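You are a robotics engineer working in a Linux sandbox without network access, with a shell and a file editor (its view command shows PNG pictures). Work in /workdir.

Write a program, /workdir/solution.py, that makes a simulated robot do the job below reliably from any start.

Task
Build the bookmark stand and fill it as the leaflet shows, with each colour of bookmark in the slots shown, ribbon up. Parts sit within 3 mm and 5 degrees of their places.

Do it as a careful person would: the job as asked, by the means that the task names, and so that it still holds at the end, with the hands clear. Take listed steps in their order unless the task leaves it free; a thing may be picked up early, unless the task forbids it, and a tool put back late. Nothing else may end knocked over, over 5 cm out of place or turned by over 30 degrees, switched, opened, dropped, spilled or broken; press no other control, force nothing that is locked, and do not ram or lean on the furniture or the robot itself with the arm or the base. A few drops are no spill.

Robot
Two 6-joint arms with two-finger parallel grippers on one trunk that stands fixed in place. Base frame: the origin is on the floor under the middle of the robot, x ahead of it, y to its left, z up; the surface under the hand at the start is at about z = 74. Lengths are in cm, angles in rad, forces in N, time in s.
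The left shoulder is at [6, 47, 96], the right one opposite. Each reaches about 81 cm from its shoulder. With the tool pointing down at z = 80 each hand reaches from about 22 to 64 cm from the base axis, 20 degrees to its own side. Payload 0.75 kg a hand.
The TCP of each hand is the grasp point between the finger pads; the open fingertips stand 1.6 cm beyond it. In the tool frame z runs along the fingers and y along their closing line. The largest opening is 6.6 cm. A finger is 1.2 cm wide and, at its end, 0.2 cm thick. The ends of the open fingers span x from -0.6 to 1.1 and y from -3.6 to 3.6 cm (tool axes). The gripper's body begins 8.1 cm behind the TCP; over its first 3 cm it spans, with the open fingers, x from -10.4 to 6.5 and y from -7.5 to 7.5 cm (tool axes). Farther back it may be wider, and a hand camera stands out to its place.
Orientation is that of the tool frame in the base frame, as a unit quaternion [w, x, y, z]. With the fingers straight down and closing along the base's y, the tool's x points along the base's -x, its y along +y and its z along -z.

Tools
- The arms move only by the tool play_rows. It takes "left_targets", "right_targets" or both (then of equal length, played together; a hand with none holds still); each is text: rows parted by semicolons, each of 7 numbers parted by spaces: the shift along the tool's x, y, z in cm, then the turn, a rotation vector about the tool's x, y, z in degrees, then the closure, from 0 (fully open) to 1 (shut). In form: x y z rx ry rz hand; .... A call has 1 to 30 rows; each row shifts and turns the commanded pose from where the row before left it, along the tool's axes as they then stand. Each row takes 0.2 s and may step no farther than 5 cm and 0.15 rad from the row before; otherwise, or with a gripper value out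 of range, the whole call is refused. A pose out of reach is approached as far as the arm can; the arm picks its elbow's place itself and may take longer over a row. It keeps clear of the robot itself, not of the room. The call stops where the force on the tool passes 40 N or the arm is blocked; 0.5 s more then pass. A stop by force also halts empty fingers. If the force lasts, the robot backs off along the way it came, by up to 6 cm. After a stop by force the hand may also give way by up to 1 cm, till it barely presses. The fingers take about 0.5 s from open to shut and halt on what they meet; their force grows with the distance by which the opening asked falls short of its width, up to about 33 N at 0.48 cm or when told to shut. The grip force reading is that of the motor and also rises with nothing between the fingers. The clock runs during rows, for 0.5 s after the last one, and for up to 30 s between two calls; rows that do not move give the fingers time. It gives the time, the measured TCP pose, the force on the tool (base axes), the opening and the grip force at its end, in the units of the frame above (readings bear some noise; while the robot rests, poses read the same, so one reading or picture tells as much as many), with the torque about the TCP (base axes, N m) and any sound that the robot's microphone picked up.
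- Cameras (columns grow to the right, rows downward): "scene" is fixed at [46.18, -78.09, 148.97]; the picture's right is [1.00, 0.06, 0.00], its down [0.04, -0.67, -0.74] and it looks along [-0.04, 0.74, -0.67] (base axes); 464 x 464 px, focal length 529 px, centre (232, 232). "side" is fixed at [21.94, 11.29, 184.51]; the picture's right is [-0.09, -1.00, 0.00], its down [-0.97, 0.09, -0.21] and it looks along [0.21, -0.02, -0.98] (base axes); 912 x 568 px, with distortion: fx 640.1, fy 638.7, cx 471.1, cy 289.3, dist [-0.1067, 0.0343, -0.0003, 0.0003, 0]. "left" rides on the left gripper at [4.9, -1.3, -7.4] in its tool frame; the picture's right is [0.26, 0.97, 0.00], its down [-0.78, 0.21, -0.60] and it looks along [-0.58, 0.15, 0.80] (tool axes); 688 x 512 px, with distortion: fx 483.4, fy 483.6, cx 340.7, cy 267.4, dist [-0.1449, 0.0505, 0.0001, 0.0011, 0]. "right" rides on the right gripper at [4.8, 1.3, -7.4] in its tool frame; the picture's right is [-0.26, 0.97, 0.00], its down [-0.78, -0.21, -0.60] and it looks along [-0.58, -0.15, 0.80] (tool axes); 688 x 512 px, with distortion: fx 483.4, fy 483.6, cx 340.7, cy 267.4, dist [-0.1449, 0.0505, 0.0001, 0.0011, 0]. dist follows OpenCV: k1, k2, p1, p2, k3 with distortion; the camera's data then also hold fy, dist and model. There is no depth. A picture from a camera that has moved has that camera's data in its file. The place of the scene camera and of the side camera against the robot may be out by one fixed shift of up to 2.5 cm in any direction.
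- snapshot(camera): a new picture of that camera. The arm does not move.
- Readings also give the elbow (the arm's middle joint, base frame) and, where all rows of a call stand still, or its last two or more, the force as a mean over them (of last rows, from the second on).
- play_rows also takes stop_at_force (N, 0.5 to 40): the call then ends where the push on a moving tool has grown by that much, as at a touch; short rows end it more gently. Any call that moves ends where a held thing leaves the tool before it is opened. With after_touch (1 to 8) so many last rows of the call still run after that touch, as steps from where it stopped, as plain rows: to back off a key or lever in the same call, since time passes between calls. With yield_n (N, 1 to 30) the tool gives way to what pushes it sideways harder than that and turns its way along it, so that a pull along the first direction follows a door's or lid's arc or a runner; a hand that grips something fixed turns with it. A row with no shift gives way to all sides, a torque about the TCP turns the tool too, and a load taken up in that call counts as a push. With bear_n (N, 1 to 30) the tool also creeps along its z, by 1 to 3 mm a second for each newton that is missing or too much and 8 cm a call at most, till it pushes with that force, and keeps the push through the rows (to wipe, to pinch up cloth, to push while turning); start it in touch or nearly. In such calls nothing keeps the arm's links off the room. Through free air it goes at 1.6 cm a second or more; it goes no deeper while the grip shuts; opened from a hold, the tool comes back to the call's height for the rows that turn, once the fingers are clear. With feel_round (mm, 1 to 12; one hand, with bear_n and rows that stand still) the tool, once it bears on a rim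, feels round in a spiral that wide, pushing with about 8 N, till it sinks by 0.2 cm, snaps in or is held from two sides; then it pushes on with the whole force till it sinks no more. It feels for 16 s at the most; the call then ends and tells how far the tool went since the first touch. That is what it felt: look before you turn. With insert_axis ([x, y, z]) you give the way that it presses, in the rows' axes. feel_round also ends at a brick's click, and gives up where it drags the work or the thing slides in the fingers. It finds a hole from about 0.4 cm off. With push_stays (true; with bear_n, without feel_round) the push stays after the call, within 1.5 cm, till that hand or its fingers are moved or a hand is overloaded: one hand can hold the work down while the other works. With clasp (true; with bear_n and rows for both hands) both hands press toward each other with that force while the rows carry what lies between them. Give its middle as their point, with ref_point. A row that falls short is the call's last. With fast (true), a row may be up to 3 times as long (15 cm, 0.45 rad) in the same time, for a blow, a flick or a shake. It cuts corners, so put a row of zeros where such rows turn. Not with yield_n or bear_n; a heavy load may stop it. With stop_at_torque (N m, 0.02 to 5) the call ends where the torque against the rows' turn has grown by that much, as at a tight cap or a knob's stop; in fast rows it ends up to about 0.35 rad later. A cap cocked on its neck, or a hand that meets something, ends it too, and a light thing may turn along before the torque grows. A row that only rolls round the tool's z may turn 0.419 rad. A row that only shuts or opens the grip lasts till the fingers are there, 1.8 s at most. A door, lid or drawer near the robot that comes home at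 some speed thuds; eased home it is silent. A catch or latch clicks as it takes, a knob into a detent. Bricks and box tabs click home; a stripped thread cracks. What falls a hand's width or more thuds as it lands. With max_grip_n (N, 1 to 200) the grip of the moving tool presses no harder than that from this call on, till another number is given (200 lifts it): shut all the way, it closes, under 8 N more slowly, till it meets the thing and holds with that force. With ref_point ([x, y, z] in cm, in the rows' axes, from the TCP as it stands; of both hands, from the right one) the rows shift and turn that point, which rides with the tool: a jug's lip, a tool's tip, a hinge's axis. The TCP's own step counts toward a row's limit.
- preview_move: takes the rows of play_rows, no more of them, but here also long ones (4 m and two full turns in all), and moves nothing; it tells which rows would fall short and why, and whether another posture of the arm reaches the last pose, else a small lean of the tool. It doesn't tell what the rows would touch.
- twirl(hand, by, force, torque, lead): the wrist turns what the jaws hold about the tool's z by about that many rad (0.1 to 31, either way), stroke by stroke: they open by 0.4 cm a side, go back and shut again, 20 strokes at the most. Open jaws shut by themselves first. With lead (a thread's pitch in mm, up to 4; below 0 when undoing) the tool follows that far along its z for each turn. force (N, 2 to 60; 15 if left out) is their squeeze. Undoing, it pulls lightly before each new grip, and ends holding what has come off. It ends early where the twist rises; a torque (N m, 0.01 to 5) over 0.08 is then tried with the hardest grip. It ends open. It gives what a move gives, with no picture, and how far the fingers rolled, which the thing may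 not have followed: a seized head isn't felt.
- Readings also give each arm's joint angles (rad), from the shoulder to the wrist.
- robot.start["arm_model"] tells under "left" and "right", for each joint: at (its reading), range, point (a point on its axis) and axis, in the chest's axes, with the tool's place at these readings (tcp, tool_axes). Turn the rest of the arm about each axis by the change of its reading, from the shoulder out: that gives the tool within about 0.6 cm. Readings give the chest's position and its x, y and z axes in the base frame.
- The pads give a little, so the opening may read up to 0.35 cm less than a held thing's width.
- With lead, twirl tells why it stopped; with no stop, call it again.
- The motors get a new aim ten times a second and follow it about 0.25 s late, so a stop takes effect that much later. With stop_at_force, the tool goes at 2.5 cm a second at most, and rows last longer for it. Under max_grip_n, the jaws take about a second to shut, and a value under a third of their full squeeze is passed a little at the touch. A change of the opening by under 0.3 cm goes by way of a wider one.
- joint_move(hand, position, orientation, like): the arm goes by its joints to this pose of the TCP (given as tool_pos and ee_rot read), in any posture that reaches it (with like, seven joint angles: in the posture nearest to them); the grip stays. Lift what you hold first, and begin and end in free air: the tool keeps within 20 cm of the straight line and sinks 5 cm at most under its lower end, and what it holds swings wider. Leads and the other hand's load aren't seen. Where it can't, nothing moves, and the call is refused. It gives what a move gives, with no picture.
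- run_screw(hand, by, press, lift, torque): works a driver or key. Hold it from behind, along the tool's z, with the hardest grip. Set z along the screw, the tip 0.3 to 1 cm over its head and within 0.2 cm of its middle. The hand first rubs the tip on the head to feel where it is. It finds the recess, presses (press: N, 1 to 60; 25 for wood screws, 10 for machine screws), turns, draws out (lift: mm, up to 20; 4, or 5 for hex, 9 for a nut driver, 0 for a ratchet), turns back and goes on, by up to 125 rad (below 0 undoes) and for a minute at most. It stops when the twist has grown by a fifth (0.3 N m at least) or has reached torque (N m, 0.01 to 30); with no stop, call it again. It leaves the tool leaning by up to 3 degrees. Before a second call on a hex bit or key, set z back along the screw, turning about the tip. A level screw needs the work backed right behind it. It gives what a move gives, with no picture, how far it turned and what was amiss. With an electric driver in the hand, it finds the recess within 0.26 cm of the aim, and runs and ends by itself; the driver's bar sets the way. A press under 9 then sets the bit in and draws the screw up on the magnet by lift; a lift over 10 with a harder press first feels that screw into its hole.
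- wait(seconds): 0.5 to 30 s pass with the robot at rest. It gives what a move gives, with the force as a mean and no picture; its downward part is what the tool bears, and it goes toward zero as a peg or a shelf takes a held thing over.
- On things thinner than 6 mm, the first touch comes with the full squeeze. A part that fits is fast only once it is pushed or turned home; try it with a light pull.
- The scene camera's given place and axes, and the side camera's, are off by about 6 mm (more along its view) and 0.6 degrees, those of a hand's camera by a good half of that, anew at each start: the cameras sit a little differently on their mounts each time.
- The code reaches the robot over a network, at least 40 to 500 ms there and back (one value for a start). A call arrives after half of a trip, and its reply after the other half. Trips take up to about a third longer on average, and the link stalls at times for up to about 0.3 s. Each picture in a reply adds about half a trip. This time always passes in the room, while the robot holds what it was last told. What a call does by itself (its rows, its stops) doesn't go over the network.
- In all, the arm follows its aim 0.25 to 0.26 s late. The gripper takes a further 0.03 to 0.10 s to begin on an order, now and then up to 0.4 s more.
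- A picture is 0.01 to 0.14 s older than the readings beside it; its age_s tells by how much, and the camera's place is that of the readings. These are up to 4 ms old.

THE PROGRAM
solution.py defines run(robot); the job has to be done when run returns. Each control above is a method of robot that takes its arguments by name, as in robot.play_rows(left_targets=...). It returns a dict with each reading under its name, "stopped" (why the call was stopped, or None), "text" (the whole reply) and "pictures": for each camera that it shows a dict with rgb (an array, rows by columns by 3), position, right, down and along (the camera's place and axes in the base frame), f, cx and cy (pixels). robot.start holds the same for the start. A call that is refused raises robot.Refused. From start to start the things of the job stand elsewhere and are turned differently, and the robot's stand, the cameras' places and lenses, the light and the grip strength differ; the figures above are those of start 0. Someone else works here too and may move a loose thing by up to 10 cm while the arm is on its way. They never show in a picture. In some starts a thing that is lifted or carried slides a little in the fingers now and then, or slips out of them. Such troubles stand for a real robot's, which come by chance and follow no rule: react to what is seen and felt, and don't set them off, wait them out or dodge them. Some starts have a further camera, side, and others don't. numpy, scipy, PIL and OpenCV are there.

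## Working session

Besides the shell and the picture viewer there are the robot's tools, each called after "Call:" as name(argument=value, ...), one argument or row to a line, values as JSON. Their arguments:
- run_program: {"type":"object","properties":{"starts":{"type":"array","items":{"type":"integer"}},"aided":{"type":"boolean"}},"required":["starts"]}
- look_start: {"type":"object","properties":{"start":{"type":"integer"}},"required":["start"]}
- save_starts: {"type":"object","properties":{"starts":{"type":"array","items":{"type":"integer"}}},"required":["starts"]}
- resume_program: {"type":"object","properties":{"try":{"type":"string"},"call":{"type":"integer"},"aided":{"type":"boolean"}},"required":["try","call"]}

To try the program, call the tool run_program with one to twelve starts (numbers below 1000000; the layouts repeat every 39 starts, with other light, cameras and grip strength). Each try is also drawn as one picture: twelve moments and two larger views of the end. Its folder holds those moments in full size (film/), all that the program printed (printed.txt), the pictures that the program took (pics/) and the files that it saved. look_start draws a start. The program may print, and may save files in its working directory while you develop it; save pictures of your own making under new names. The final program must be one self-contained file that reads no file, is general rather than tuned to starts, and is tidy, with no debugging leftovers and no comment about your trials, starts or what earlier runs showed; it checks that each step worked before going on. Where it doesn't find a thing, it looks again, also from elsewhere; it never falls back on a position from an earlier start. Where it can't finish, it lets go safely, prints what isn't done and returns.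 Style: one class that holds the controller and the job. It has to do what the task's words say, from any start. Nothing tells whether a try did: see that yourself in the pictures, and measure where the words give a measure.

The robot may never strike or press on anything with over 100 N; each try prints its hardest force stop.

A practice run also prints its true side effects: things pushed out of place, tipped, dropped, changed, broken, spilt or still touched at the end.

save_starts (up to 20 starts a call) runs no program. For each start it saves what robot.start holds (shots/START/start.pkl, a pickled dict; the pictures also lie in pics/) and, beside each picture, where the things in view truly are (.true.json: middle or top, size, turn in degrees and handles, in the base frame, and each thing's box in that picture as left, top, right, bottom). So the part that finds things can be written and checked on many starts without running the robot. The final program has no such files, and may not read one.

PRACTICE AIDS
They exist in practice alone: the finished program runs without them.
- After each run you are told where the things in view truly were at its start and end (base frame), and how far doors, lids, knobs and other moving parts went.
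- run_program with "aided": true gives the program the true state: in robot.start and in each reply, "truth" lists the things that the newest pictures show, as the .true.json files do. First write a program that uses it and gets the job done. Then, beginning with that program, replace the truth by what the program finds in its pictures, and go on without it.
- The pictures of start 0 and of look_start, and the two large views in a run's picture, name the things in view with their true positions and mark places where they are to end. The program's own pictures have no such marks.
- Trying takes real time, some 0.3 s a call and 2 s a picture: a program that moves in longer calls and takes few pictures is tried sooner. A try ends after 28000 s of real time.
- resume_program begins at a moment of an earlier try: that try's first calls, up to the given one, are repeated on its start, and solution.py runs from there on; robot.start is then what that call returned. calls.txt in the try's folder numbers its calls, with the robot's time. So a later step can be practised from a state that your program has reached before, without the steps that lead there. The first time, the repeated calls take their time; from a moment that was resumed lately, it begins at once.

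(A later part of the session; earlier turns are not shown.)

```bash
cd /workdir/dev && wc -l *.py
```

```text
    14 a1.py
    24 a10.py
    39 a11.py
    14 a12.py
    22 a2.py
    14 a3.py
    15 a4.py
    19 a5.py
    19 a6.py
    15 a7.py
    28 a8.py
     9 a9.py
   139 arm.py
    14 b1.py
    15 b2.py
    17 b3.py
    12 b4.py
    10 b5.py
    12 b6.py
    28 base0.py
    15 build.py
    12 c1.py
    22 c2.py
    12 c3.py
     5 c4.py
    15 c5.py
    11 c6.py
    12 c7.py
    13 c8.py
   343 core.py
    17 d1.py
    13 d2.py
     9 d3.py
    16 d4.py
    14 d5.py
    11 d6.py
     8 d7.py
    13 d8.py
    20 disc.py
    47 dry.py
     3 dsum.py
   121 e1.py
    34 e2.py
    62 e3.py
    93 e4.py
    28 e5.py
     3 e6.py
     5 ed.py
    56 exp1.py
    40 exp2.py
    16 exp3.py
    37 exp4.py
    19 exp5.py
    12 exp6.py
    15 exp7.py
   126 find.py
   126 geo.py
    63 hook.py
   423 job.py
  1616 keep_015.py
    24 kin.py
   115 parts.py
   122 plan.py
    35 rep.py
    25 show.py
  1667 sol.py
    81 t0.py
    11 truth.py
    34 v0.py
   277 vis.py
  6396 total
```

```bash
cd /workdir/dev && cat job.py
```

```text
#---

    def survey(self):
        """Looks the table over from one place after another until nothing is missing."""
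        spots = [("left", 48, 34, 0), ("right", 50, -26, 0), ("left", 42, 4, -30), ("left", 32, 34, -20),
                 ("right", 42, -4, 40), ("right", 50, -40, 20), ("left", 30, 12, -60), ("left", 42, 50, 10),
                 ("right", 32, -20, 50), ("left", 54, 16, -20), ("right", 56, -14, 30), ("left", 26, 48, 30)]
        for hand, x, y, heading in 2 * spots:
            if not self.missing():
                return
            if not self.held(hand):
                self.look_at(hand, (x, y, TABLE + 2), 42, heading, 62)
        if self.missing():
            raise Trouble("cannot find: " + ", ".join(self.missing()))

    # ------------------------------------------------------------ handling parts

    def ease_of(self, hand, poses, opening, *ignore):
        """A cost for gripping a part at these tool poses; infinite where the arm cannot or may not go."""
        margin = self.reach(hand, poses).min()
        if margin < 0:
            return np.inf
        balls = hand_balls(hand, opening)
        fingers = self.clearance(hand, poses, balls[:8], ignore, other=False).min()
        body = self.clearance(hand, poses, balls[8:], ignore, other=False).min()
        if fingers < -0.6 or body < 0.2:
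            return np.inf
        return 150 * max(0.2 - margin, 0) ** 2 + 3 * max(0.2 - fingers, 0) + max(1.5 - body, 0)

    def choose_lean(self, hand, grasp):
        """Lets the hand lean a little sideways as it takes hold, where that helps its reach; gives the cost."""
        least = np.inf
        for lean in sorted(range(-grasp.lean, grasp.lean + 1, 4), key=abs):
            if abs(lean) / 8 < least:
                tool = frame(grasp.point, turn("x", lean)) @ frame(-grasp.point) @ grasp.tool
                start = self.where(grasp.name) @ tool
                cost = abs(lean) / 8 + self.ease_of(hand, np.array([start, raised(start, 4)]), grasp.opening, grasp.name)
                if cost < least:
                    least, grasp.taking = cost, tool
        return least

    def choose_grasp(self, hand, names, places, lift):
        """The easiest way to take one of some parts and set it down at one of some places."""
        best = Record(cost=np.inf)
        depths = {name: self.where(name)[0, 3] * (name in BOOKMARKS) for name in names}
        for grasp in sorted((grasp for name in names for grasp in grasps_of(name)), key=lambda grasp: grasp.cost):
            body, balls = self.nodes[grasp.name].shape, hand_balls(hand, grasp.opening)[8:]
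            if grasp.cost > best.cost:
                break
            if (box_distance(apply(grasp.tool, balls[:, :3]), body.low, body.high) < balls[:, 3] + 0.3).any():
                continue
            cost = grasp.cost + self.choose_lean(hand, grasp) + 0.5 * (depths[grasp.name] - min(depths.values()))
            for index, place in enumerate(places):
                end = np.array([place @ grasp.tool, raised(place @ grasp.tool, lift)])
                whole = cost if cost > best.cost else cost + self.ease_of(hand, end, grasp.release, grasp.name)
                if whole < best.cost:
                    best = Record(**{**vars(grasp), "cost": whole, "place": index})
        if best.cost == np.inf:
            raise Trouble(f"the {hand} arm has no way to take {' or '.join(names)} to its place")
        self.note("grasp", best.name, best.cost, best.point, best.tilt, yaw_of(places[best.place] @ best.tool @ frame(rotation=DOWN)), 57.3 * norm(untwist(inv(best.tool) @ best.taking)[3:]))
        return best

    def height_over(self, grasp):
        """How far a thing stands out above the point where it is pinched."""
        rotation = self.where(grasp.name)[:3, :3]
        return ((self.nodes[grasp.name].shape.points - grasp.point) @ rotation[2]).max()

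    def reach_for(self, hand, grasp, squeeze=200):
        """Closes the fingers on a thing, guided by the hand's camera."""
        name, tips, top = grasp.name, FINGERTIP[None], self.height_over(grasp)

        def goal(height, aim=1.0):
            return raised(self.where(name) @ frame(aim * grasp.offset) @ grasp.taking, height)

        def look_again():
            self.look(hand)
            if not self.known(name) or separation(expected, goal(0)) > 3:
                raise Trouble(f"the {name} has moved")

        expected = goal(0)
        self.travel(hand, goal(max(top + 1.5, TABLE + 11 - apply(expected, FINGERTIP)[2])))
        look_again()
        if self.clearance(hand, goal(top + 1.5)[None], ignore=[name])[0] < 1:
            self.grip(hand, grasp.opening)
        for _ in range(3):
            if self.miss(hand, goal(top + 1.5), tips) > 0.6:
                self.move(hand, goal(top + 1.5), speed=2.0)
                look_again()
        self.grip(hand, grasp.opening)
        for aim in (1.15, 1.55, 0.75):
            if grasp.offset.any():
                self.move(hand, goal(top + 0.4, aim))
                self.settle(hand, goal(top + 0.4, aim), tips)
            self.move(hand, goal(0, aim), speed=1.2, learn=not grasp.offset.any())
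            self.note("at grasp", inv(goal(0)) @ self.where(hand))
            if not grasp.offset.any() or (self.where(hand) - goal(0))[2, 3] < top - 0.3:
                break
            self.move(hand, raised(self.where(hand), 1.5), learn=False)
            self.loosen(name, NUDGE)
            look_again()
        self.settle(hand, goal(0, aim), tips, 0.2 if top > 1 else 0.1)
        width = self.grip(hand, 0, max_grip_n=squeeze)
        self.note("width", width, inv(goal(0)) @ self.where(hand))
        if not max(0.12, grasp.width - 0.35) < width < grasp.width + 0.25:
            self.grip(hand, grasp.opening)
            self.move(hand, goal(top + 2))
            self.loosen(name, SETTLING)
            raise Trouble(f"the fingers missed the {name}")
        turned = inv(grasp.tool)[:3, :3]
        point = apply(self.relative(name, hand), grasp.point) * (1, 0, 1)
        self.add(name, hand, frame(point - turned @ grasp.point, turned), self.play_in_grip(grasp))

    def play_in_grip(self, grasp):
        about_tips = adjoint(frame(grasp.point))
        return about_tips @ spread(0.15, 0.03, 0.15, 0.3 if grasp.name in BOOKMARKS else 1.5, 1.2, 0.6) @ about_tips.T

    def pick_up(self, hand, grasp):
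        support = self.nodes[grasp.name].parent
        self.reach_for(hand, grasp)
        if support:
            self.loosen(support, NUDGE)
        self.move(hand, raised(self.where(hand), 3.5), speed=1.0)

    def let_go(self, hand, grasp, parent):
        """Opens just enough, backs off upward and opens fully."""
        name = grasp.name
        self.attach(name, parent, SETTLING)
        self.grip(hand, grasp.release)
        self.move(hand, raised(self.where(hand), max(self.height_over(grasp) + 1.2, 4)), speed=1.5)
        self.grip(hand, WIDEST)

    def watch(self, hand, grasp, eyes):
        """Measures the held part and the stand with one or both cameras."""
        for eye in eyes:
            self.sees(self.look(eye), grasp.name, 4 * self.play_in_grip(grasp))

    def after_contact(self, hand, grasp, both=False):
        """Measures anew, since the stand may have slid and the part may have shifted in the fingers."""
        self.loosen("base", NUDGE)
        self.loosen(grasp.name, self.play_in_grip(grasp))
        self.watch(hand, grasp, (OTHER[hand], hand)[:1 + both])

    def staging(self, hand, pose):
        """A tool pose near another, with room all round and a straight way on."""
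        shifts = np.array(list(product((0, -1.5, 1.5), (0, -1.5, 1.5), (1.6, 2.6, 3.8))))
        poses = frames(shifts @ self.where("base")[:3, :3].T, np.eye(3)) @ pose
        free = np.minimum(self.clearance(hand, poses, other=False), 1.4) - 0.1 * norm(shifts, axis=1)
        free += [min(self.clearance(hand, between(first, pose, (0.3, 0.6)), other=False).min(), 0.5) for first in poses]
        return poses[np.argmax(free - 9 * (self.reach(hand, poses) < 0))]

    def insert(self, hand, grasp, step):
        """Lines the held part up over its place, watched by the other hand, and lowers it in."""
        name, eye, arm, depth = grasp.name, OTHER[hand], self.arms[hand], step.gates[0]

        def goal(height):
            return self.where("base") @ raised(step.pose, height) @ self.relative(hand, name)

        def height():
            return self.misfit(step)[:, 2].max()

        def passes(gate):
            """The arm scatters about as much as the fit allows, so it may take several light tries."""
            for attempt in range(6):
                if attempt or height() > gate + 0.7:
                    self.move(hand, goal(gate + 0.4), speed=0.4, learn=False)
                if attempt and (name in BOOKMARKS or attempt % 2 == 0):
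                    self.after_contact(hand, grasp, both=True)
                self.settle(hand, goal(gate + 0.35), apply(self.relative(name, hand), leading_points(name)), 0.17)
                self.note("settled", self.misfit(step).ravel())
                self.move(hand, goal(gate - 0.45), speed=0.3, learn=False)
                self.note("entry", gate, self.misfit(step).ravel(), self.reading[hand + "_contact_force"])
                if height() > gate - 0.3 and np.abs(self.misfit(step)[:, :2]).max() < 0.2:
                    self.play(hand, [raised(arm.command, -0.3)] * 2)
                self.after_contact(hand, grasp)
                self.note("seen", self.misfit(step).ravel())
                if height() < gate - 0.2:
                    return True
                if norm(self.misfit(step) - (0, 0, gate), axis=1).max() > 1.2:
                    break
                if height() > gate + 0.25:  # it was stopped, so it is lower than it seems
                    self.nodes[name].pose = self.nodes[name].pose @ frame((0, 0, gate - height()))
            return False

        self.travel(hand, self.staging(hand, goal(depth + 0.6)))
        self.loosen(name, 4 * self.play_in_grip(grasp))
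        self.look_at_place(eye, step, 45, [goal(0)])
        self.watch(hand, grasp, (hand,))
        self.note("in hand", grasp.tool @ self.relative(name, hand))
        for _ in range(3):
            self.move(hand, goal(depth + 0.6), speed=1.0)
            self.watch(hand, grasp, (eye, hand))
            self.note("hover", self.misfit(step).ravel(), np.sqrt(np.diag(self.doubt_of(name, "base"))) * (1, 1, 1, 57, 57, 57))
            if all(passes(gate) for gate in step.gates) and self.seat(hand, grasp, step):
                return
            self.move(hand, raised(self.where(hand), depth + 0.8 - self.misfit(step)[:, 2].min()), speed=0.6, learn=False)
            self.after_contact(hand, grasp)
        raise Trouble(f"the {name} does not go in")

    def seat(self, hand, grasp, step):
        """Lowers a part that has entered the rest of the way."""
        for push in (0.15, 0.5):
            end = self.where("base") @ raised(step.pose, -push) @ self.relative(hand, grasp.name)
            self.move(hand, end, speed=0.4, learn=False)
            self.note("down", self.misfit(step).ravel(), self.reading[hand + "_contact_force"])
            self.after_contact(hand, grasp)
            self.note("seen", self.misfit(step).ravel())
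            if self.misfit(step)[:, 2].max() < 0.2:
                return True
        return self.misfit(step)[:, 2].max() < step.gates[-1] - 0.7

    def look_at_place(self, eye, step, aside, avoid=()):
        """Looks at a step's place from the front, so many degrees toward the looking arm's side."""
        ends = leading_points(step.part)
        points = apply(self.where("base") @ step.pose, [*(ends + (0, 0, step.gates[0] + 0.5)),
                                                       (0, 0, 12 if step.part in BOOKMARKS else 2)])
        heading = yaw_of(self.where("base")) + 90 + (aside if eye == "right" else -aside)
        return self.look_at(eye, points, 28, heading, 52 if "back row" in step.label else 38, avoid)

    def confirm(self, eye, step):
        """Checks that a part sits in its place, from more sides if in doubt."""
        for aside in (None, 20, 70):
            view = self.look(eye) if aside is None else self.look_at_place(eye, step, aside)
            if view and self.sees(view, step.part, 4 * SETTLING):
                self.note("PLACED", step.label, inv(step.pose) @ self.relative(step.part, "base"))
                if norm(self.misfit(step), axis=1).max() < 0.3:
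                    lean = untwist(inv(step.pose) @ self.relative(step.part, "base")) * (0, 0, 0, 1, 0, 0)
                    self.add(step.part, "base", step.pose @ twist(lean * (step.part in BOOKMARKS)), SEATED)
                    step.done = True
                    return
            self.loosen(step.part, SETTLING)
        raise Trouble(f"the {step.label} does not sit in its place")

    def misfit(self, step):
        """How far the leading points of a step's part are from their places."""
        points = leading_points(step.part)
        return apply(inv(step.pose) @ self.relative(step.part, "base"), points) - points

    def fit_part(self, step):
        """One step of the leaflet: takes a part, puts it in and checks it."""
        used = [other.part for other in self.steps]
        names = [step.part] if step.part else [name for name in self.things() if name not in used and (
            name.startswith(step.kind) or self.nodes[name].shape.colour == step.kind)]
        hand = "right" if names[0] in BOOKMARKS else "left"
        places = [step.pose] if step.kind in ("side", "sign") else [step.pose, step.pose @ HALF_TURN]
        grasp = self.choose_grasp(hand, names, [self.where("base") @ place for place in places], step.gates[0] + 2.2)
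        self.pick_up(hand, grasp)
        step.part, step.pose = grasp.name, places[grasp.place]
        self.insert(hand, grasp, step)
        self.let_go(hand, grasp, "base")
        self.confirm(OTHER[hand], step)

    def lean_of(self, step):
        """By how many degrees a step's part leans toward the back of the stand."""
        return np.degrees(np.arcsin(self.relative(step.part, "base")[1, 2]))

    def straighten(self, step):
        """Sets a leaning bookmark upright.

        At full lean its foot is against the far wall of the slot. Nudged just past upright, it rests on that wall.
        """
        hand, name, way = "right", step.part, np.sign(self.lean_of(step))
        rail = min(RAILS, key=lambda rail: abs(self.relative(rail, "base")[1, 3] - step.pose[1, 3]))

        def over_slot():
            line = self.relative(rail, "base")
            x, _, z = step.pose[:3, 3]
            return self.where("base") @ frame((x, line[1, 3] + (x - line[0, 3]) * line[1, 0] / line[0, 0], z + 13.3))

        def goal(aside, height=0.0):
            return over_slot() @ frame((0, way * aside, height), facing(0, -10)) @ frame(-FINGERTIP)

        top = abs(np.radians(self.lean_of(step))) * 14
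        self.grip(hand, 1.7)
        self.travel(hand, goal(top, 4))
        self.move(hand, goal(top, 2.5))
        self.settle(hand, goal(top, 2.5), FINGERTIP[None], 0.2)
        self.move(hand, goal(top), *([goal(1.7)] if top < 0.85 else []), goal(-0.35), speed=0.7)
        self.look(hand)
        aside = way * apply(inv(over_slot()) @ self.where(hand), FINGERTIP)[1]
        self.grip(hand, float(np.clip(-2 * (aside + PAST), 0.45, 1.7)))
        self.note("nudge", name, self.lean_of(step), aside, way * apply(inv(over_slot()) @ self.where(hand), FINGERTIP)[1] + self.reading[hand + "_opening"] / 2, apply(inv(over_slot()) @ self.where(hand), FINGERTIP)[2])
        self.grip(hand, 2.8)
        self.move(hand, goal(0, 4), speed=1.5)

    def inspect(self):
        """Looks at the stand from both ends."""
        points = apply(self.where("base"), [(0, -2.2, 19), (0, 3.4, 22), (0, -6, 6)])
        for hand, aside in (("left", -55), ("right", 55)):
            self.look_at(hand, points, 34, yaw_of(self.where("base")) + 90 + aside, 40)

    def tidy_bookmarks(self):
        for _ in range(4):
            self.inspect()
            self.note("leans", np.array([self.lean_of(step) for step in self.steps[6:]]))
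            leaning = [step for step in self.steps[::-1] if step.part in BOOKMARKS and abs(self.lean_of(step)) > 1.5]
            for step in leaning:
                self.straighten(step)
            if not leaning:
                break

    # ------------------------------------------------------------ bringing the base within reach

    def slide_path(self, start, goal, ignore):
        """Poses along which the base can slide to a goal, and how clear of other things it stays."""
        outline = self.nodes["base"].shape.probes * (1, 1, 0) + (0, 0, 0.4)
        first = np.array([*start[:2, 3], yaw_of(start)])
        last = np.array([*goal[:2, 3], first[2] + wrap(yaw_of(goal) - first[2])])
        parts = np.linspace(0, 1, 21)[:, None]
        best = (-np.inf, None)
        for attempt in range(80):
            bow = (first + last) / 2 + self.rng.normal(size=3) * (10, 10, 40) * min(attempt / 20, 1)
            spots = (1 - parts) ** 2 * first + 2 * parts * (1 - parts) * bow + parts ** 2 * last
            poses = frames(spots * (1, 1, 0) + (0, 0, TABLE), turn("z", spots[:, 2:]))
            points = outline @ poses[:, :3, :3].transpose(0, 2, 1) + poses[:, None, :3, 3]
            free = np.minimum(self.distances(points, [*self.family("base"), *ignore], room=False), points[..., 0] - 19)
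            spare = (free.min(1) - np.minimum(1.5, free[0].min() - 0.3 + 2 * parts[:, 0])).min()
            best = max(best, (spare, poses), key=lambda item: item[0])
            if spare >= 0:
                break
        return best

    def park(self, name, zone):
        """Lays a rail aside, out of a zone given by points."""
        probes = self.nodes[name].shape.probes * (1, 1, 0) + (0, 0, 0.4)
        spots = [flat(x, y, TABLE, yaw) for x in range(22, 42, 2) for y in range(24, 58, 4) for yaw in range(0, 180, 30)]
        spots += [self.where("rack") @ frame((0, y, 0.8)) for y in (-4, -6.5, -9)]
        scores = []
        for spot in spots:
            points, ignore = apply(spot, probes), [name] if spot[2, 3] < TABLE + 0.4 else [name, "rack"]
            free = min(self.distances(points, ignore, room=False).min(), cdist(points, zone).min() - 2,
                       points[:, 0].min() - 18)
            scores.append(min(free, 4) - 0.02 * norm(spot[:2, 3] - (36, 36)))
        places = [spots[index] @ half for index in np.argsort(scores)[-3:] for half in (np.eye(4), HALF_TURN)]
        grasp = self.choose_grasp("left", [name], places, 4)
        self.pick_up("left", grasp)
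        end = places[grasp.place] @ self.relative("left", name)
        self.travel("left", raised(end, 4))
        self.move("left", end, speed=0.8, learn=False)
        self.let_go("left", grasp, None)
        self.look("left")

    def bring_base(self):
        """Slides the base, pinched by the wall outside a slot, to where both arms can work on it."""
        start, best = self.where("base"), Record(cost=np.inf)
        for goal in (WORKPLACE, WORKPLACE @ HALF_TURN):
            spare, path = self.slide_path(start, goal, RAILS)
            for hand, grasp in product(HANDS, grasps_of("base")):
                cost = grasp.cost - 4 * min(spare, 0) + abs(wrap(yaw_of(goal) - yaw_of(start))) / 60
                if cost < best.cost:
                    poses = np.array([raised(start, 3), *path[::4], raised(goal, 4)]) @ grasp.tool
                    cost += self.ease_of(hand, poses, grasp.opening, "base", *RAILS)
                if cost < best.cost:
                    best = Record(**{**vars(grasp), "cost": cost, "hand": hand, "path": path, "spare": spare})
        if best.cost == np.inf:
            raise Trouble("the base is out of reach")
        self.note("slide", best.hand, best.cost, best.tilt, best.spare)
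        zone = np.vstack([apply(pose, self.nodes["base"].shape.probes) for pose in best.path])
        for name in RAILS:
            if cdist(apply(self.where(name), self.nodes[name].shape.probes), zone).min() < 2.5:
                self.park(name, zone)
        hand = best.hand
        self.reach_for(hand, best)
        path = best.path @ self.relative(hand, "base")
        path[:, 2, 3] = self.where(hand)[2, 3]
        self.make_way(OTHER[hand], path[::4])
        self.glide(hand, np.array([self.where(hand), *path[2:]]), 1.3)
        self.move(hand, self.where(hand), learn=False)
        self.let_go(hand, best, None)
        pose = self.where("base")
        self.add("base", None, flat(*pose[:2, 3], TABLE, wrap(yaw_of(pose) + 90, 180) - 90), 16 * NUDGE + FLATNESS)
        self.look_at(hand, pose[:3, 3], 32)
        if not self.base_in_place():
            raise Trouble("the base has not arrived")

    def base_in_place(self):
        offset = inv(WORKPLACE) @ self.where("base")
        return self.known("base") and norm(offset[:2, 3]) < 3 and abs(yaw_of(offset)) < 7

    def make_way(self, hand, poses):
        """Sends a hand home if it stands near any of these poses of the other."""
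        other = OTHER[hand]
        if self.arm_gap(hand, *arm_balls(self.links[other], poses, self.load_balls(other))).min() < 4:
            self.travel(hand, HOME[hand])

    # ------------------------------------------------------------ the job

    def persist(self, action, *arguments):
        """Tries a piece of the job up to six times, looking for what is missing before each try."""
        for remaining in range(5, -1, -1):
            try:
                self.survey()
                return action(*arguments)
            except Trouble as trouble:
                print(f"{trouble}; {'trying again' if remaining else 'giving up'}")
                self.note("TROUBLE", str(trouble))
                self.free_hands()
                if not remaining:
                    raise

    def free_hands(self):
        for hand in HANDS:
            if self.held(hand):
                raise Trouble("held")
            self.grip(hand, WIDEST)

    def work(self):
        for hand in HANDS:
            self.calibrate_camera(hand, self.snap(hand))
        self.persist(self.sort_bookmarks)
        self.persist(self.bring_base)
        self.finish()

    def finish(self):
        for step in self.steps:
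            if step.done:
                continue
            self.note("STEP", step.label)
            self.persist(self.fit_part, step)
        self.note("STEP", "tidy")
        self.tidy_bookmarks()
        for hand in HANDS:
            self.travel(hand, HOME[hand])
        self.note("DONE")
```

```bash
cd /workdir/dev && cat core.py
```

```text
from vis import *
from arm import *
#---
# ---------------------------------------------------------------- the robot and its job

HANDS = ("left", "right")
OTHER = {"left": "right", "right": "left"}
HOME = {"left": frame((27, 42, 108), facing(-10)), "right": frame((27, -42, 108), facing(10))}
RAILS = ("rail 1", "rail 2")
BOOKMARKS = tuple(f"bookmark {number}" for number in range(1, 9))
PALETTE = ("green", "pink", "yellow", "blue")
WORKPLACE = flat(29, 4, TABLE, -90)
NUDGE = spread(0.12, 0.12, 0.001, 0.002, 0.002, 0.5)
FLATNESS = spread(0.01, 0.01, 0.02, 0.05, 0.05, 0.05)
SLOP = spread(0.08, 0.08, 0.08, 0.2, 0.2, 0.2)
ROUGH = spread(0.1, 0.1, 0.1, 0.4, 0.4, 0.4)
SETTLING = spread(0.1, 0.1, 0.12, 2.0, 0.6, 0.5)
SEATED = spread(0.04, 0.04, 0.02, 2.0, 0.1, 0.2)
SWAY = spread(0.005, 0.02, 0.005, 2.0, 0.05, 0.2)
PAST = 0.0
SPHERE = Rotation.create_group("O").apply((0.36, 0.36, 0.86))
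JITTER = spread(0.012, 0.012, 0.012, 0.08, 0.08, 0.08)


class Trouble(Exception):
    """A step did not work."""


class BookmarkStand:
    """Controls both arms, keeps one joint estimate of arms, cameras and parts, and does the job."""

    def __init__(self, robot):
        self.robot = robot
        self.reading = robot.start
        self.rng = np.random.default_rng(0)
        self.nodes, self.doubt = {}, np.zeros((0, 0))
        self.links = {hand: arm_links(robot.start, hand) for hand in HANDS}
        self.arms, self.steps = {}, leaflet_steps()
        self.votes = np.zeros((len(BOOKMARKS), len(PALETTE)))
        for hand in HANDS:
            links, tool = self.links[hand], self.read_tool(hand)
            picture = robot.start["pictures"].get(hand) or robot.snapshot(camera=hand)["pictures"][hand]
            self.arms[hand] = Record(links=links, angles=inverse(links, tool), offsets=np.zeros(6), command=tool,
                                     opening=WIDEST, learnt=np.zeros((2, 6)), way=np.zeros(6), in_step=False,
                                     mount=inv(tool) @ camera_pose(picture), view=develop(picture, None))
            self.add(hand + " shoulder", None, frame(links.shoulder), spread(0.4, 0.4, 0.3, 0.15, 0.15, 0.1))
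            self.add(hand + " joints", hand + " shoulder", np.eye(4), np.diag(np.radians([1.2, 0.6, 0.8, 3, 2, 1]) ** 2))
            self.add(hand + " flange", hand + " joints", np.eye(4), spread(0.15, 0.1, 0.15, 0.3, 0.3, 0.3))
            self.add(hand, hand + " flange", np.eye(4), SLOP)
            self.add(hand + " camera", hand, self.arms[hand].mount, spread(0.3, 0.3, 0.5, 0.3, 0.3, 0.4))
            self.pose_joints(hand)
            self.absorb(self.sensitivity(hand), np.diag([4.0, 4, 4, 0, 0, 0]), JITTER)
        self.lay_out_kit()

    def note(self, *items):  #DEV
        pass  #DEV

    # ------------------------------------------------------------ the estimate

    def add(self, name, parent, pose, doubt, body=None):
        """Enters a frame with its pose on its parent, or starts its estimate anew."""
        if name not in self.nodes:
            self.nodes[name] = Record(block=slice(len(self.doubt), len(self.doubt) + 6), gain=np.eye(6), shape=None)
            self.doubt = np.pad(self.doubt, (0, 6))
        node = self.nodes[name]
        node.parent, node.pose, node.shape, node.lost = parent, pose, body or node.shape, False
        self.doubt[node.block] = self.doubt[:, node.block] = 0
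        self.doubt[node.block, node.block] = doubt

    def where(self, name):
        if name is None:
            return np.eye(4)
        return self.where(self.nodes[name].parent) @ self.nodes[name].pose

    def relative(self, name, origin):
        return inv(self.where(origin)) @ self.where(name)

    def sensitivity(self, name, origin=None):
        """How errors of the whole estimate move a frame against another, in its own axes."""
        if name is None:
            return np.zeros((6, len(self.doubt)))
        node = self.nodes[name]
        rows = adjoint(inv(node.pose)) @ self.sensitivity(node.parent)
        rows[:, node.block] += node.gain
        return rows if origin is None else rows - adjoint(self.relative(origin, name)) @ self.sensitivity(origin)

    def doubt_of(self, name, origin=None):
        rows = self.sensitivity(name, origin)
        return rows @ self.doubt @ rows.T

    def loosen(self, name, doubt):
        block = self.nodes[name].block
        self.doubt[block, block] += doubt

    def attach(self, name, parent, doubt):
        """Lets a thing ride on another frame from where it is now."""
        node = self.nodes[name]
        change = np.eye(len(self.doubt))
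        change[node.block] = self.sensitivity(name, parent)
        node.pose, node.parent = self.relative(name, parent), parent
        self.doubt = change @ self.doubt @ change.T
        self.loosen(name, doubt)

    def pose_joints(self, hand):
        arm, node = self.arms[hand], self.nodes[hand + " joints"]
        tool, node.gain, _ = forward(arm.links, arm.angles + arm.offsets)
        node.pose = frame(-arm.links.shoulder) @ tool

    def set_angles(self, hand, tool):
        """Takes in a read pose; the part of the arm's error that depends on posture fades with the way gone."""
        arm, node = self.arms[hand], self.nodes[hand]
        kept = np.exp(-separation(forward(arm.links, arm.angles)[0], tool) / 40)
        arm.angles = inverse(arm.links, tool)
        node.pose = twist(kept * untwist(node.pose))
        self.doubt[node.block] *= kept
        self.doubt[:, node.block] *= kept
        self.loosen(hand, (1 - kept ** 2) * SLOP)
        self.pose_joints(hand)

    def absorb(self, rows, information, noise):
        cross = self.doubt @ rows.T
        self.doubt -= cross @ information @ inv(np.eye(6) + (rows @ cross + noise) @ information) @ cross.T
        self.doubt = (self.doubt + self.doubt.T) / 2

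    def correct(self, name, origin, pose, information, noise):
        """Kalman update from the fitted pose of one frame on another."""
        rows, prior = self.sensitivity(name, origin), self.doubt_of(name, origin)
        expected = self.relative(name, origin)
        goal = expected @ twist(prior @ inv(prior + noise) @ untwist(inv(expected) @ pose))
        for _ in range(2):
            miss = untwist(inv(self.relative(name, origin)) @ goal)
            change = self.doubt @ rows.T @ np.linalg.solve(prior + 0.01 * noise, miss)
            for key, node in self.nodes.items():
                if key.endswith("joints"):
                    self.arms[key.split()[0]].offsets += change[node.block]
                    self.pose_joints(key.split()[0])
                else:
                    node.pose = node.pose @ twist(change[node.block])
        self.absorb(self.sensitivity(name, origin), information, noise)

    def known(self, name):
        return name is None or not self.nodes[name].lost and self.known(self.nodes[name].parent)

    def things(self):
        return [name for name, node in self.nodes.items() if node.shape and self.known(name)]

    def family(self, name):
        """A thing and all that rides on it."""
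        return [name] + [member for child, node in self.nodes.items() if node.parent == name and not node.lost
                         for member in self.family(child)]

    def held(self, hand):
        return next((name for name in self.things() if self.nodes[name].parent == hand), None)

    # ------------------------------------------------------------ seeing

    def snap(self, hand):
        """A new picture from a hand, with both grippers masked out."""
        arm = self.arms[hand]
        picture = self.robot.snapshot(camera=hand)["pictures"][hand]
        self.set_angles(hand, camera_pose(picture) @ inv(arm.mount))
        view = arm.view = develop(picture, arm.view.cast)
        view.camera, view.fits = hand + " camera", {}
        for owner in HANDS:
            for side in (-1, 1):
                corners = finger_corners(self.reading[owner + "_opening"], side)
                corners = [*corners, *(1.7 * corners[4:] - 0.7 * corners[:4])]
                paint(view.covered, view, apply(self.relative(owner, view.camera), corners))
        other = OTHER[hand]
        centres, radii = arm_balls(self.links[other], self.where(other)[None], hand_balls(other, self.reading[other + "_opening"]))
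        for centre, radius in zip(apply(inv(self.where(view.camera)), centres[0, 6:]), radii[6:]):
            paint(view.covered, view, centre + 0.85 * radius * SPHERE)
        view.covered = cv2.dilate(view.covered, np.ones((9, 9)))
        return view

    def scene(self, view, without=()):
        return [(self.nodes[name].shape, self.relative(name, view.camera))
                for name in self.things() if name not in without]

    def try_fit(self, view, name, slack=JITTER, together=False, start=None):
        names = self.family(name) if together else [name]
        members = [(self.nodes[member].shape, self.relative(member, name)) for member in names]
        fit = fit_edges(view, members, self.relative(name, view.camera) if start is None else start,
                        self.doubt_of(name, view.camera) + slack, self.scene(view, names), self.rng)
        if fit:
            least = 0.36 if self.nodes[name].shape.colour == "white" else 0.48
            fit.good = fit.edges > least and fit.colour > 0.3 and fit.surprise < 6
        return fit

    def update(self, view, names=None):
        """Fits the things in a picture one by one, the best known and best seen first."""
        scene, seen = self.scene(view), {}
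        for name in names or self.things():
            pose = self.relative(name, view.camera)
            edges = visible_edges(view, self.nodes[name].shape, pose, scene)
            edge_on = name in BOOKMARKS and abs(inv(pose)[1, 3]) < 0.17 * norm(inv(pose)[:3, 3] - (0, 0, 7))
            if edges.weight.sum() > 6 and not edge_on:
                slopes = np.hstack([edges.gradient, np.cross(edges.points, edges.gradient)]) @ adjoint(pose)
                seen[name] = (edges.weight.sum(), slopes.T @ slopes / len(slopes))

        def blur(name):
            return np.sqrt((self.doubt_of(name, view.camera) * seen[name][1]).sum())

        def promise(name):
            return sum(seen[member][0] for member in self.family(name) if member in seen) / (3 + blur(name))

        while seen:
            name = max(seen, key=promise)
            if blur(name) > 4 and len(self.family(name)) > 1:
                fit = self.try_fit(view, name, ROUGH, together=True)
                if fit and fit.good and fit.amount > 2 * blur(name):
                    self.correct(name, view.camera, fit.pose, fit.information, ROUGH)
            fit = self.try_fit(view, name) if seen[name][0] > min(1.5 * blur(name), 30) else None
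            if fit:
                view.fits[name] = fit
                if fit.good:
                    self.correct(name, view.camera, fit.pose, fit.information, JITTER)
            del seen[name]
        return view

    def calibrate_camera(self, hand, view):
        """Finds where the camera sits on its hand from the outline of the open fingers."""
        bare = Record(**{**vars(view), "covered": 0 * view.covered})
        fits = [fit_edges(bare, [(fingers_shape(), np.eye(4))], self.relative(hand, view.camera),
                          self.doubt_of(hand, view.camera) + JITTER, [], self.rng) for _ in range(4)]
        fit = max(filter(None, fits), key=lambda fit: fit.edges, default=None)
        if fit is None or fit.edges < 0.8:
            return False
        self.correct(hand, view.camera, fit.pose, fit.information / 4, JITTER)
        return True

    # ------------------------------------------------------------ moving

    def read_tool(self, hand):
        waist, shoulder, _, elbow, roll, pitch, spin = self.reading[hand + "_joint angles"]
        sign = self.links[hand].mirror
        return forward(self.links[hand], (sign * waist, shoulder, elbow - np.pi / 2, sign * roll, pitch, sign * spin))[0]

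    def as_read(self, hand, poses):
        """The joint angles that will be read when the tool truly is at these poses."""
        arm = self.arms[hand]
        ideal = frame(arm.links.shoulder) @ inv(self.where(hand + " shoulder")) @ poses
        return inverse(arm.links, ideal @ self.relative(hand + " joints", hand)) - arm.offsets

    def play(self, hand, commands, **options):
        """Sends commanded poses as rows; tells whether they all ran."""
        arm = self.arms[hand]
        rows = []
        for command in commands:
            step = untwist(inv(arm.command) @ command)
            count = int(max(norm(step[:3]) / 4.8, norm(step[3:]) / 0.145)) + 1
            for index in range(count):
                shift = twist(-step * index / count)[:3, :3] @ step[:3] / count
                rows.append([*shift, *np.degrees(step[3:] / count), 1 - arm.opening / WIDEST])
            arm.command = command
        for first in range(0, len(rows), 30):
            text = "; ".join(" ".join(f"{value:.4f}" for value in row) for row in rows[first:first + 30])
            self.reading = self.robot.play_rows(**{hand + "_targets": text}, **options)
            self.set_angles(hand, self.read_tool(hand))
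            done = not self.reading["stopped"] and "out of reach" not in self.reading["text"]
            if not done:
                arm.command, arm.in_step = self.read_tool(hand), False
            self.check_hold(hand)
            if not done:
                break
        return done

    def check_hold(self, hand):
        """Notices a part that has left the fingers."""
        name = self.held(hand)
        if name and not self.arms[hand].opening and (self.reading[hand + "_opening"] < 0.1
                                                     or "left the tool" in (self.reading["stopped"] or "")):
            self.note("DROP", name, self.where(name), self.reading[hand + "_opening"], self.reading["text"][-200:])
            self.attach(name, None, ROUGH)
            self.nodes[name].lost = True
            raise Trouble(f"the {name} slipped out of the fingers")

    def renew_command(self, hand):
        """Rows only give steps, so after a call that fell short the aim is set outright. Needs free air."""
        arm = self.arms[hand]
        aim = forward(arm.links, arm.angles + joint_play(arm.links, arm.angles)[0])[0]
        try:
            self.reading = self.robot.joint_move(
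                hand=hand, position=aim[:3, 3].tolist(), like=list(self.reading[hand + "_joint angles"]),
                orientation=np.roll(Rotation.from_matrix(aim[:3, :3]).as_quat(), 1).tolist())
        except self.robot.Refused:
            return
        self.set_angles(hand, self.read_tool(hand))
        arm.command, arm.in_step, arm.learnt = aim, not self.reading["stopped"], np.zeros((2, 6))

    def follow(self, hand, poses, learn=True, hold=1, **options):
        """Runs through true tool poses, each joint's aim leading it by its sag and friction."""
        arm = self.arms[hand]
        turning = start = arm.angles
        spare = inverse(arm.links, arm.command) - start - joint_play(arm.links, start)[0]
        way, commands = np.zeros(6), []
        for angles in self.as_read(hand, np.array(poses)):
            moved = np.abs(angles - turning) > 6e-4
            way, turning = np.where(moved, np.sign(angles - turning), way), np.where(moved, angles, turning)
            sag, friction = joint_play(arm.links, angles)
            lead = np.where(way == 0, spare, way * friction + np.where(way > 0, *arm.learnt))
            commands.append(forward(arm.links, turning + sag + lead)[0])
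        done = self.play(hand, commands + commands[-1:] * hold, **options)
        arm.way = np.where(way == 0, arm.way, way) * done
        if done and learn:
            short = np.clip(turning - arm.angles, -0.015, 0.015) * np.abs(way)
            arm.learnt = np.clip(arm.learnt + short * (0.4 + 0.15 * np.array([way, -way])), -0.04, 0.04)
        return done

    def move(self, hand, *goals, speed=3.0, **options):
        """Moves along straight legs at so many cm a row."""
        poses = [self.where(hand)]
        for goal in goals:
            poses += list(between(poses[-1], goal, eased(separation(poses[-1], goal), speed)))
        return self.follow(hand, poses[1:], **options)

    def miss(self, hand, goal, points):
        """How far from their places some points that ride on the tool are, if the tool is to be at a goal."""
        return norm((apply(self.where(hand), points) - apply(goal, points)) * (1, 1, 0.5), axis=-1).max()

    def settle(self, hand, goal, points, tolerance=0.1):
        """Edges each joint the rest of the way; one that has to turn back first crosses its dead band."""
        arm = self.arms[hand]
        wanted = self.as_read(hand, goal)
        for _ in range(3):
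            if self.miss(hand, goal, points) < tolerance:
                return True
            short, jacobian = wanted - arm.angles, forward(arm.links, wanted)[1]
            lever = norm(jacobian[:3].T[:, None] + np.cross(jacobian[3:].T[:, None], points), axis=2).max(1)
            way = np.sign(short) * (np.abs(short) * lever > 0.5 * tolerance)
            lead = np.abs(way) * (0.8 * short + 0.7 * (way - arm.way) * joint_play(arm.links, wanted)[1])
            arm.way = np.where(way == 0, arm.way, way)
            if not self.play(hand, [forward(arm.links, inverse(arm.links, arm.command) + lead)[0]] * 2):
                break
        return self.miss(hand, goal, points) < tolerance

    def grip(self, hand, opening, **options):
        """Opens or shuts the fingers, each joint's aim amid its dead band so that the arm stays put."""
        arm = self.arms[hand]
        arm.opening, arm.way = opening, np.zeros(6)
        rest = arm.angles + joint_play(arm.links, arm.angles)[0] + arm.learnt.mean(0)
        self.play(hand, [forward(arm.links, rest)[0]] * 3, **options)
        return self.reading[hand + "_opening"]
```

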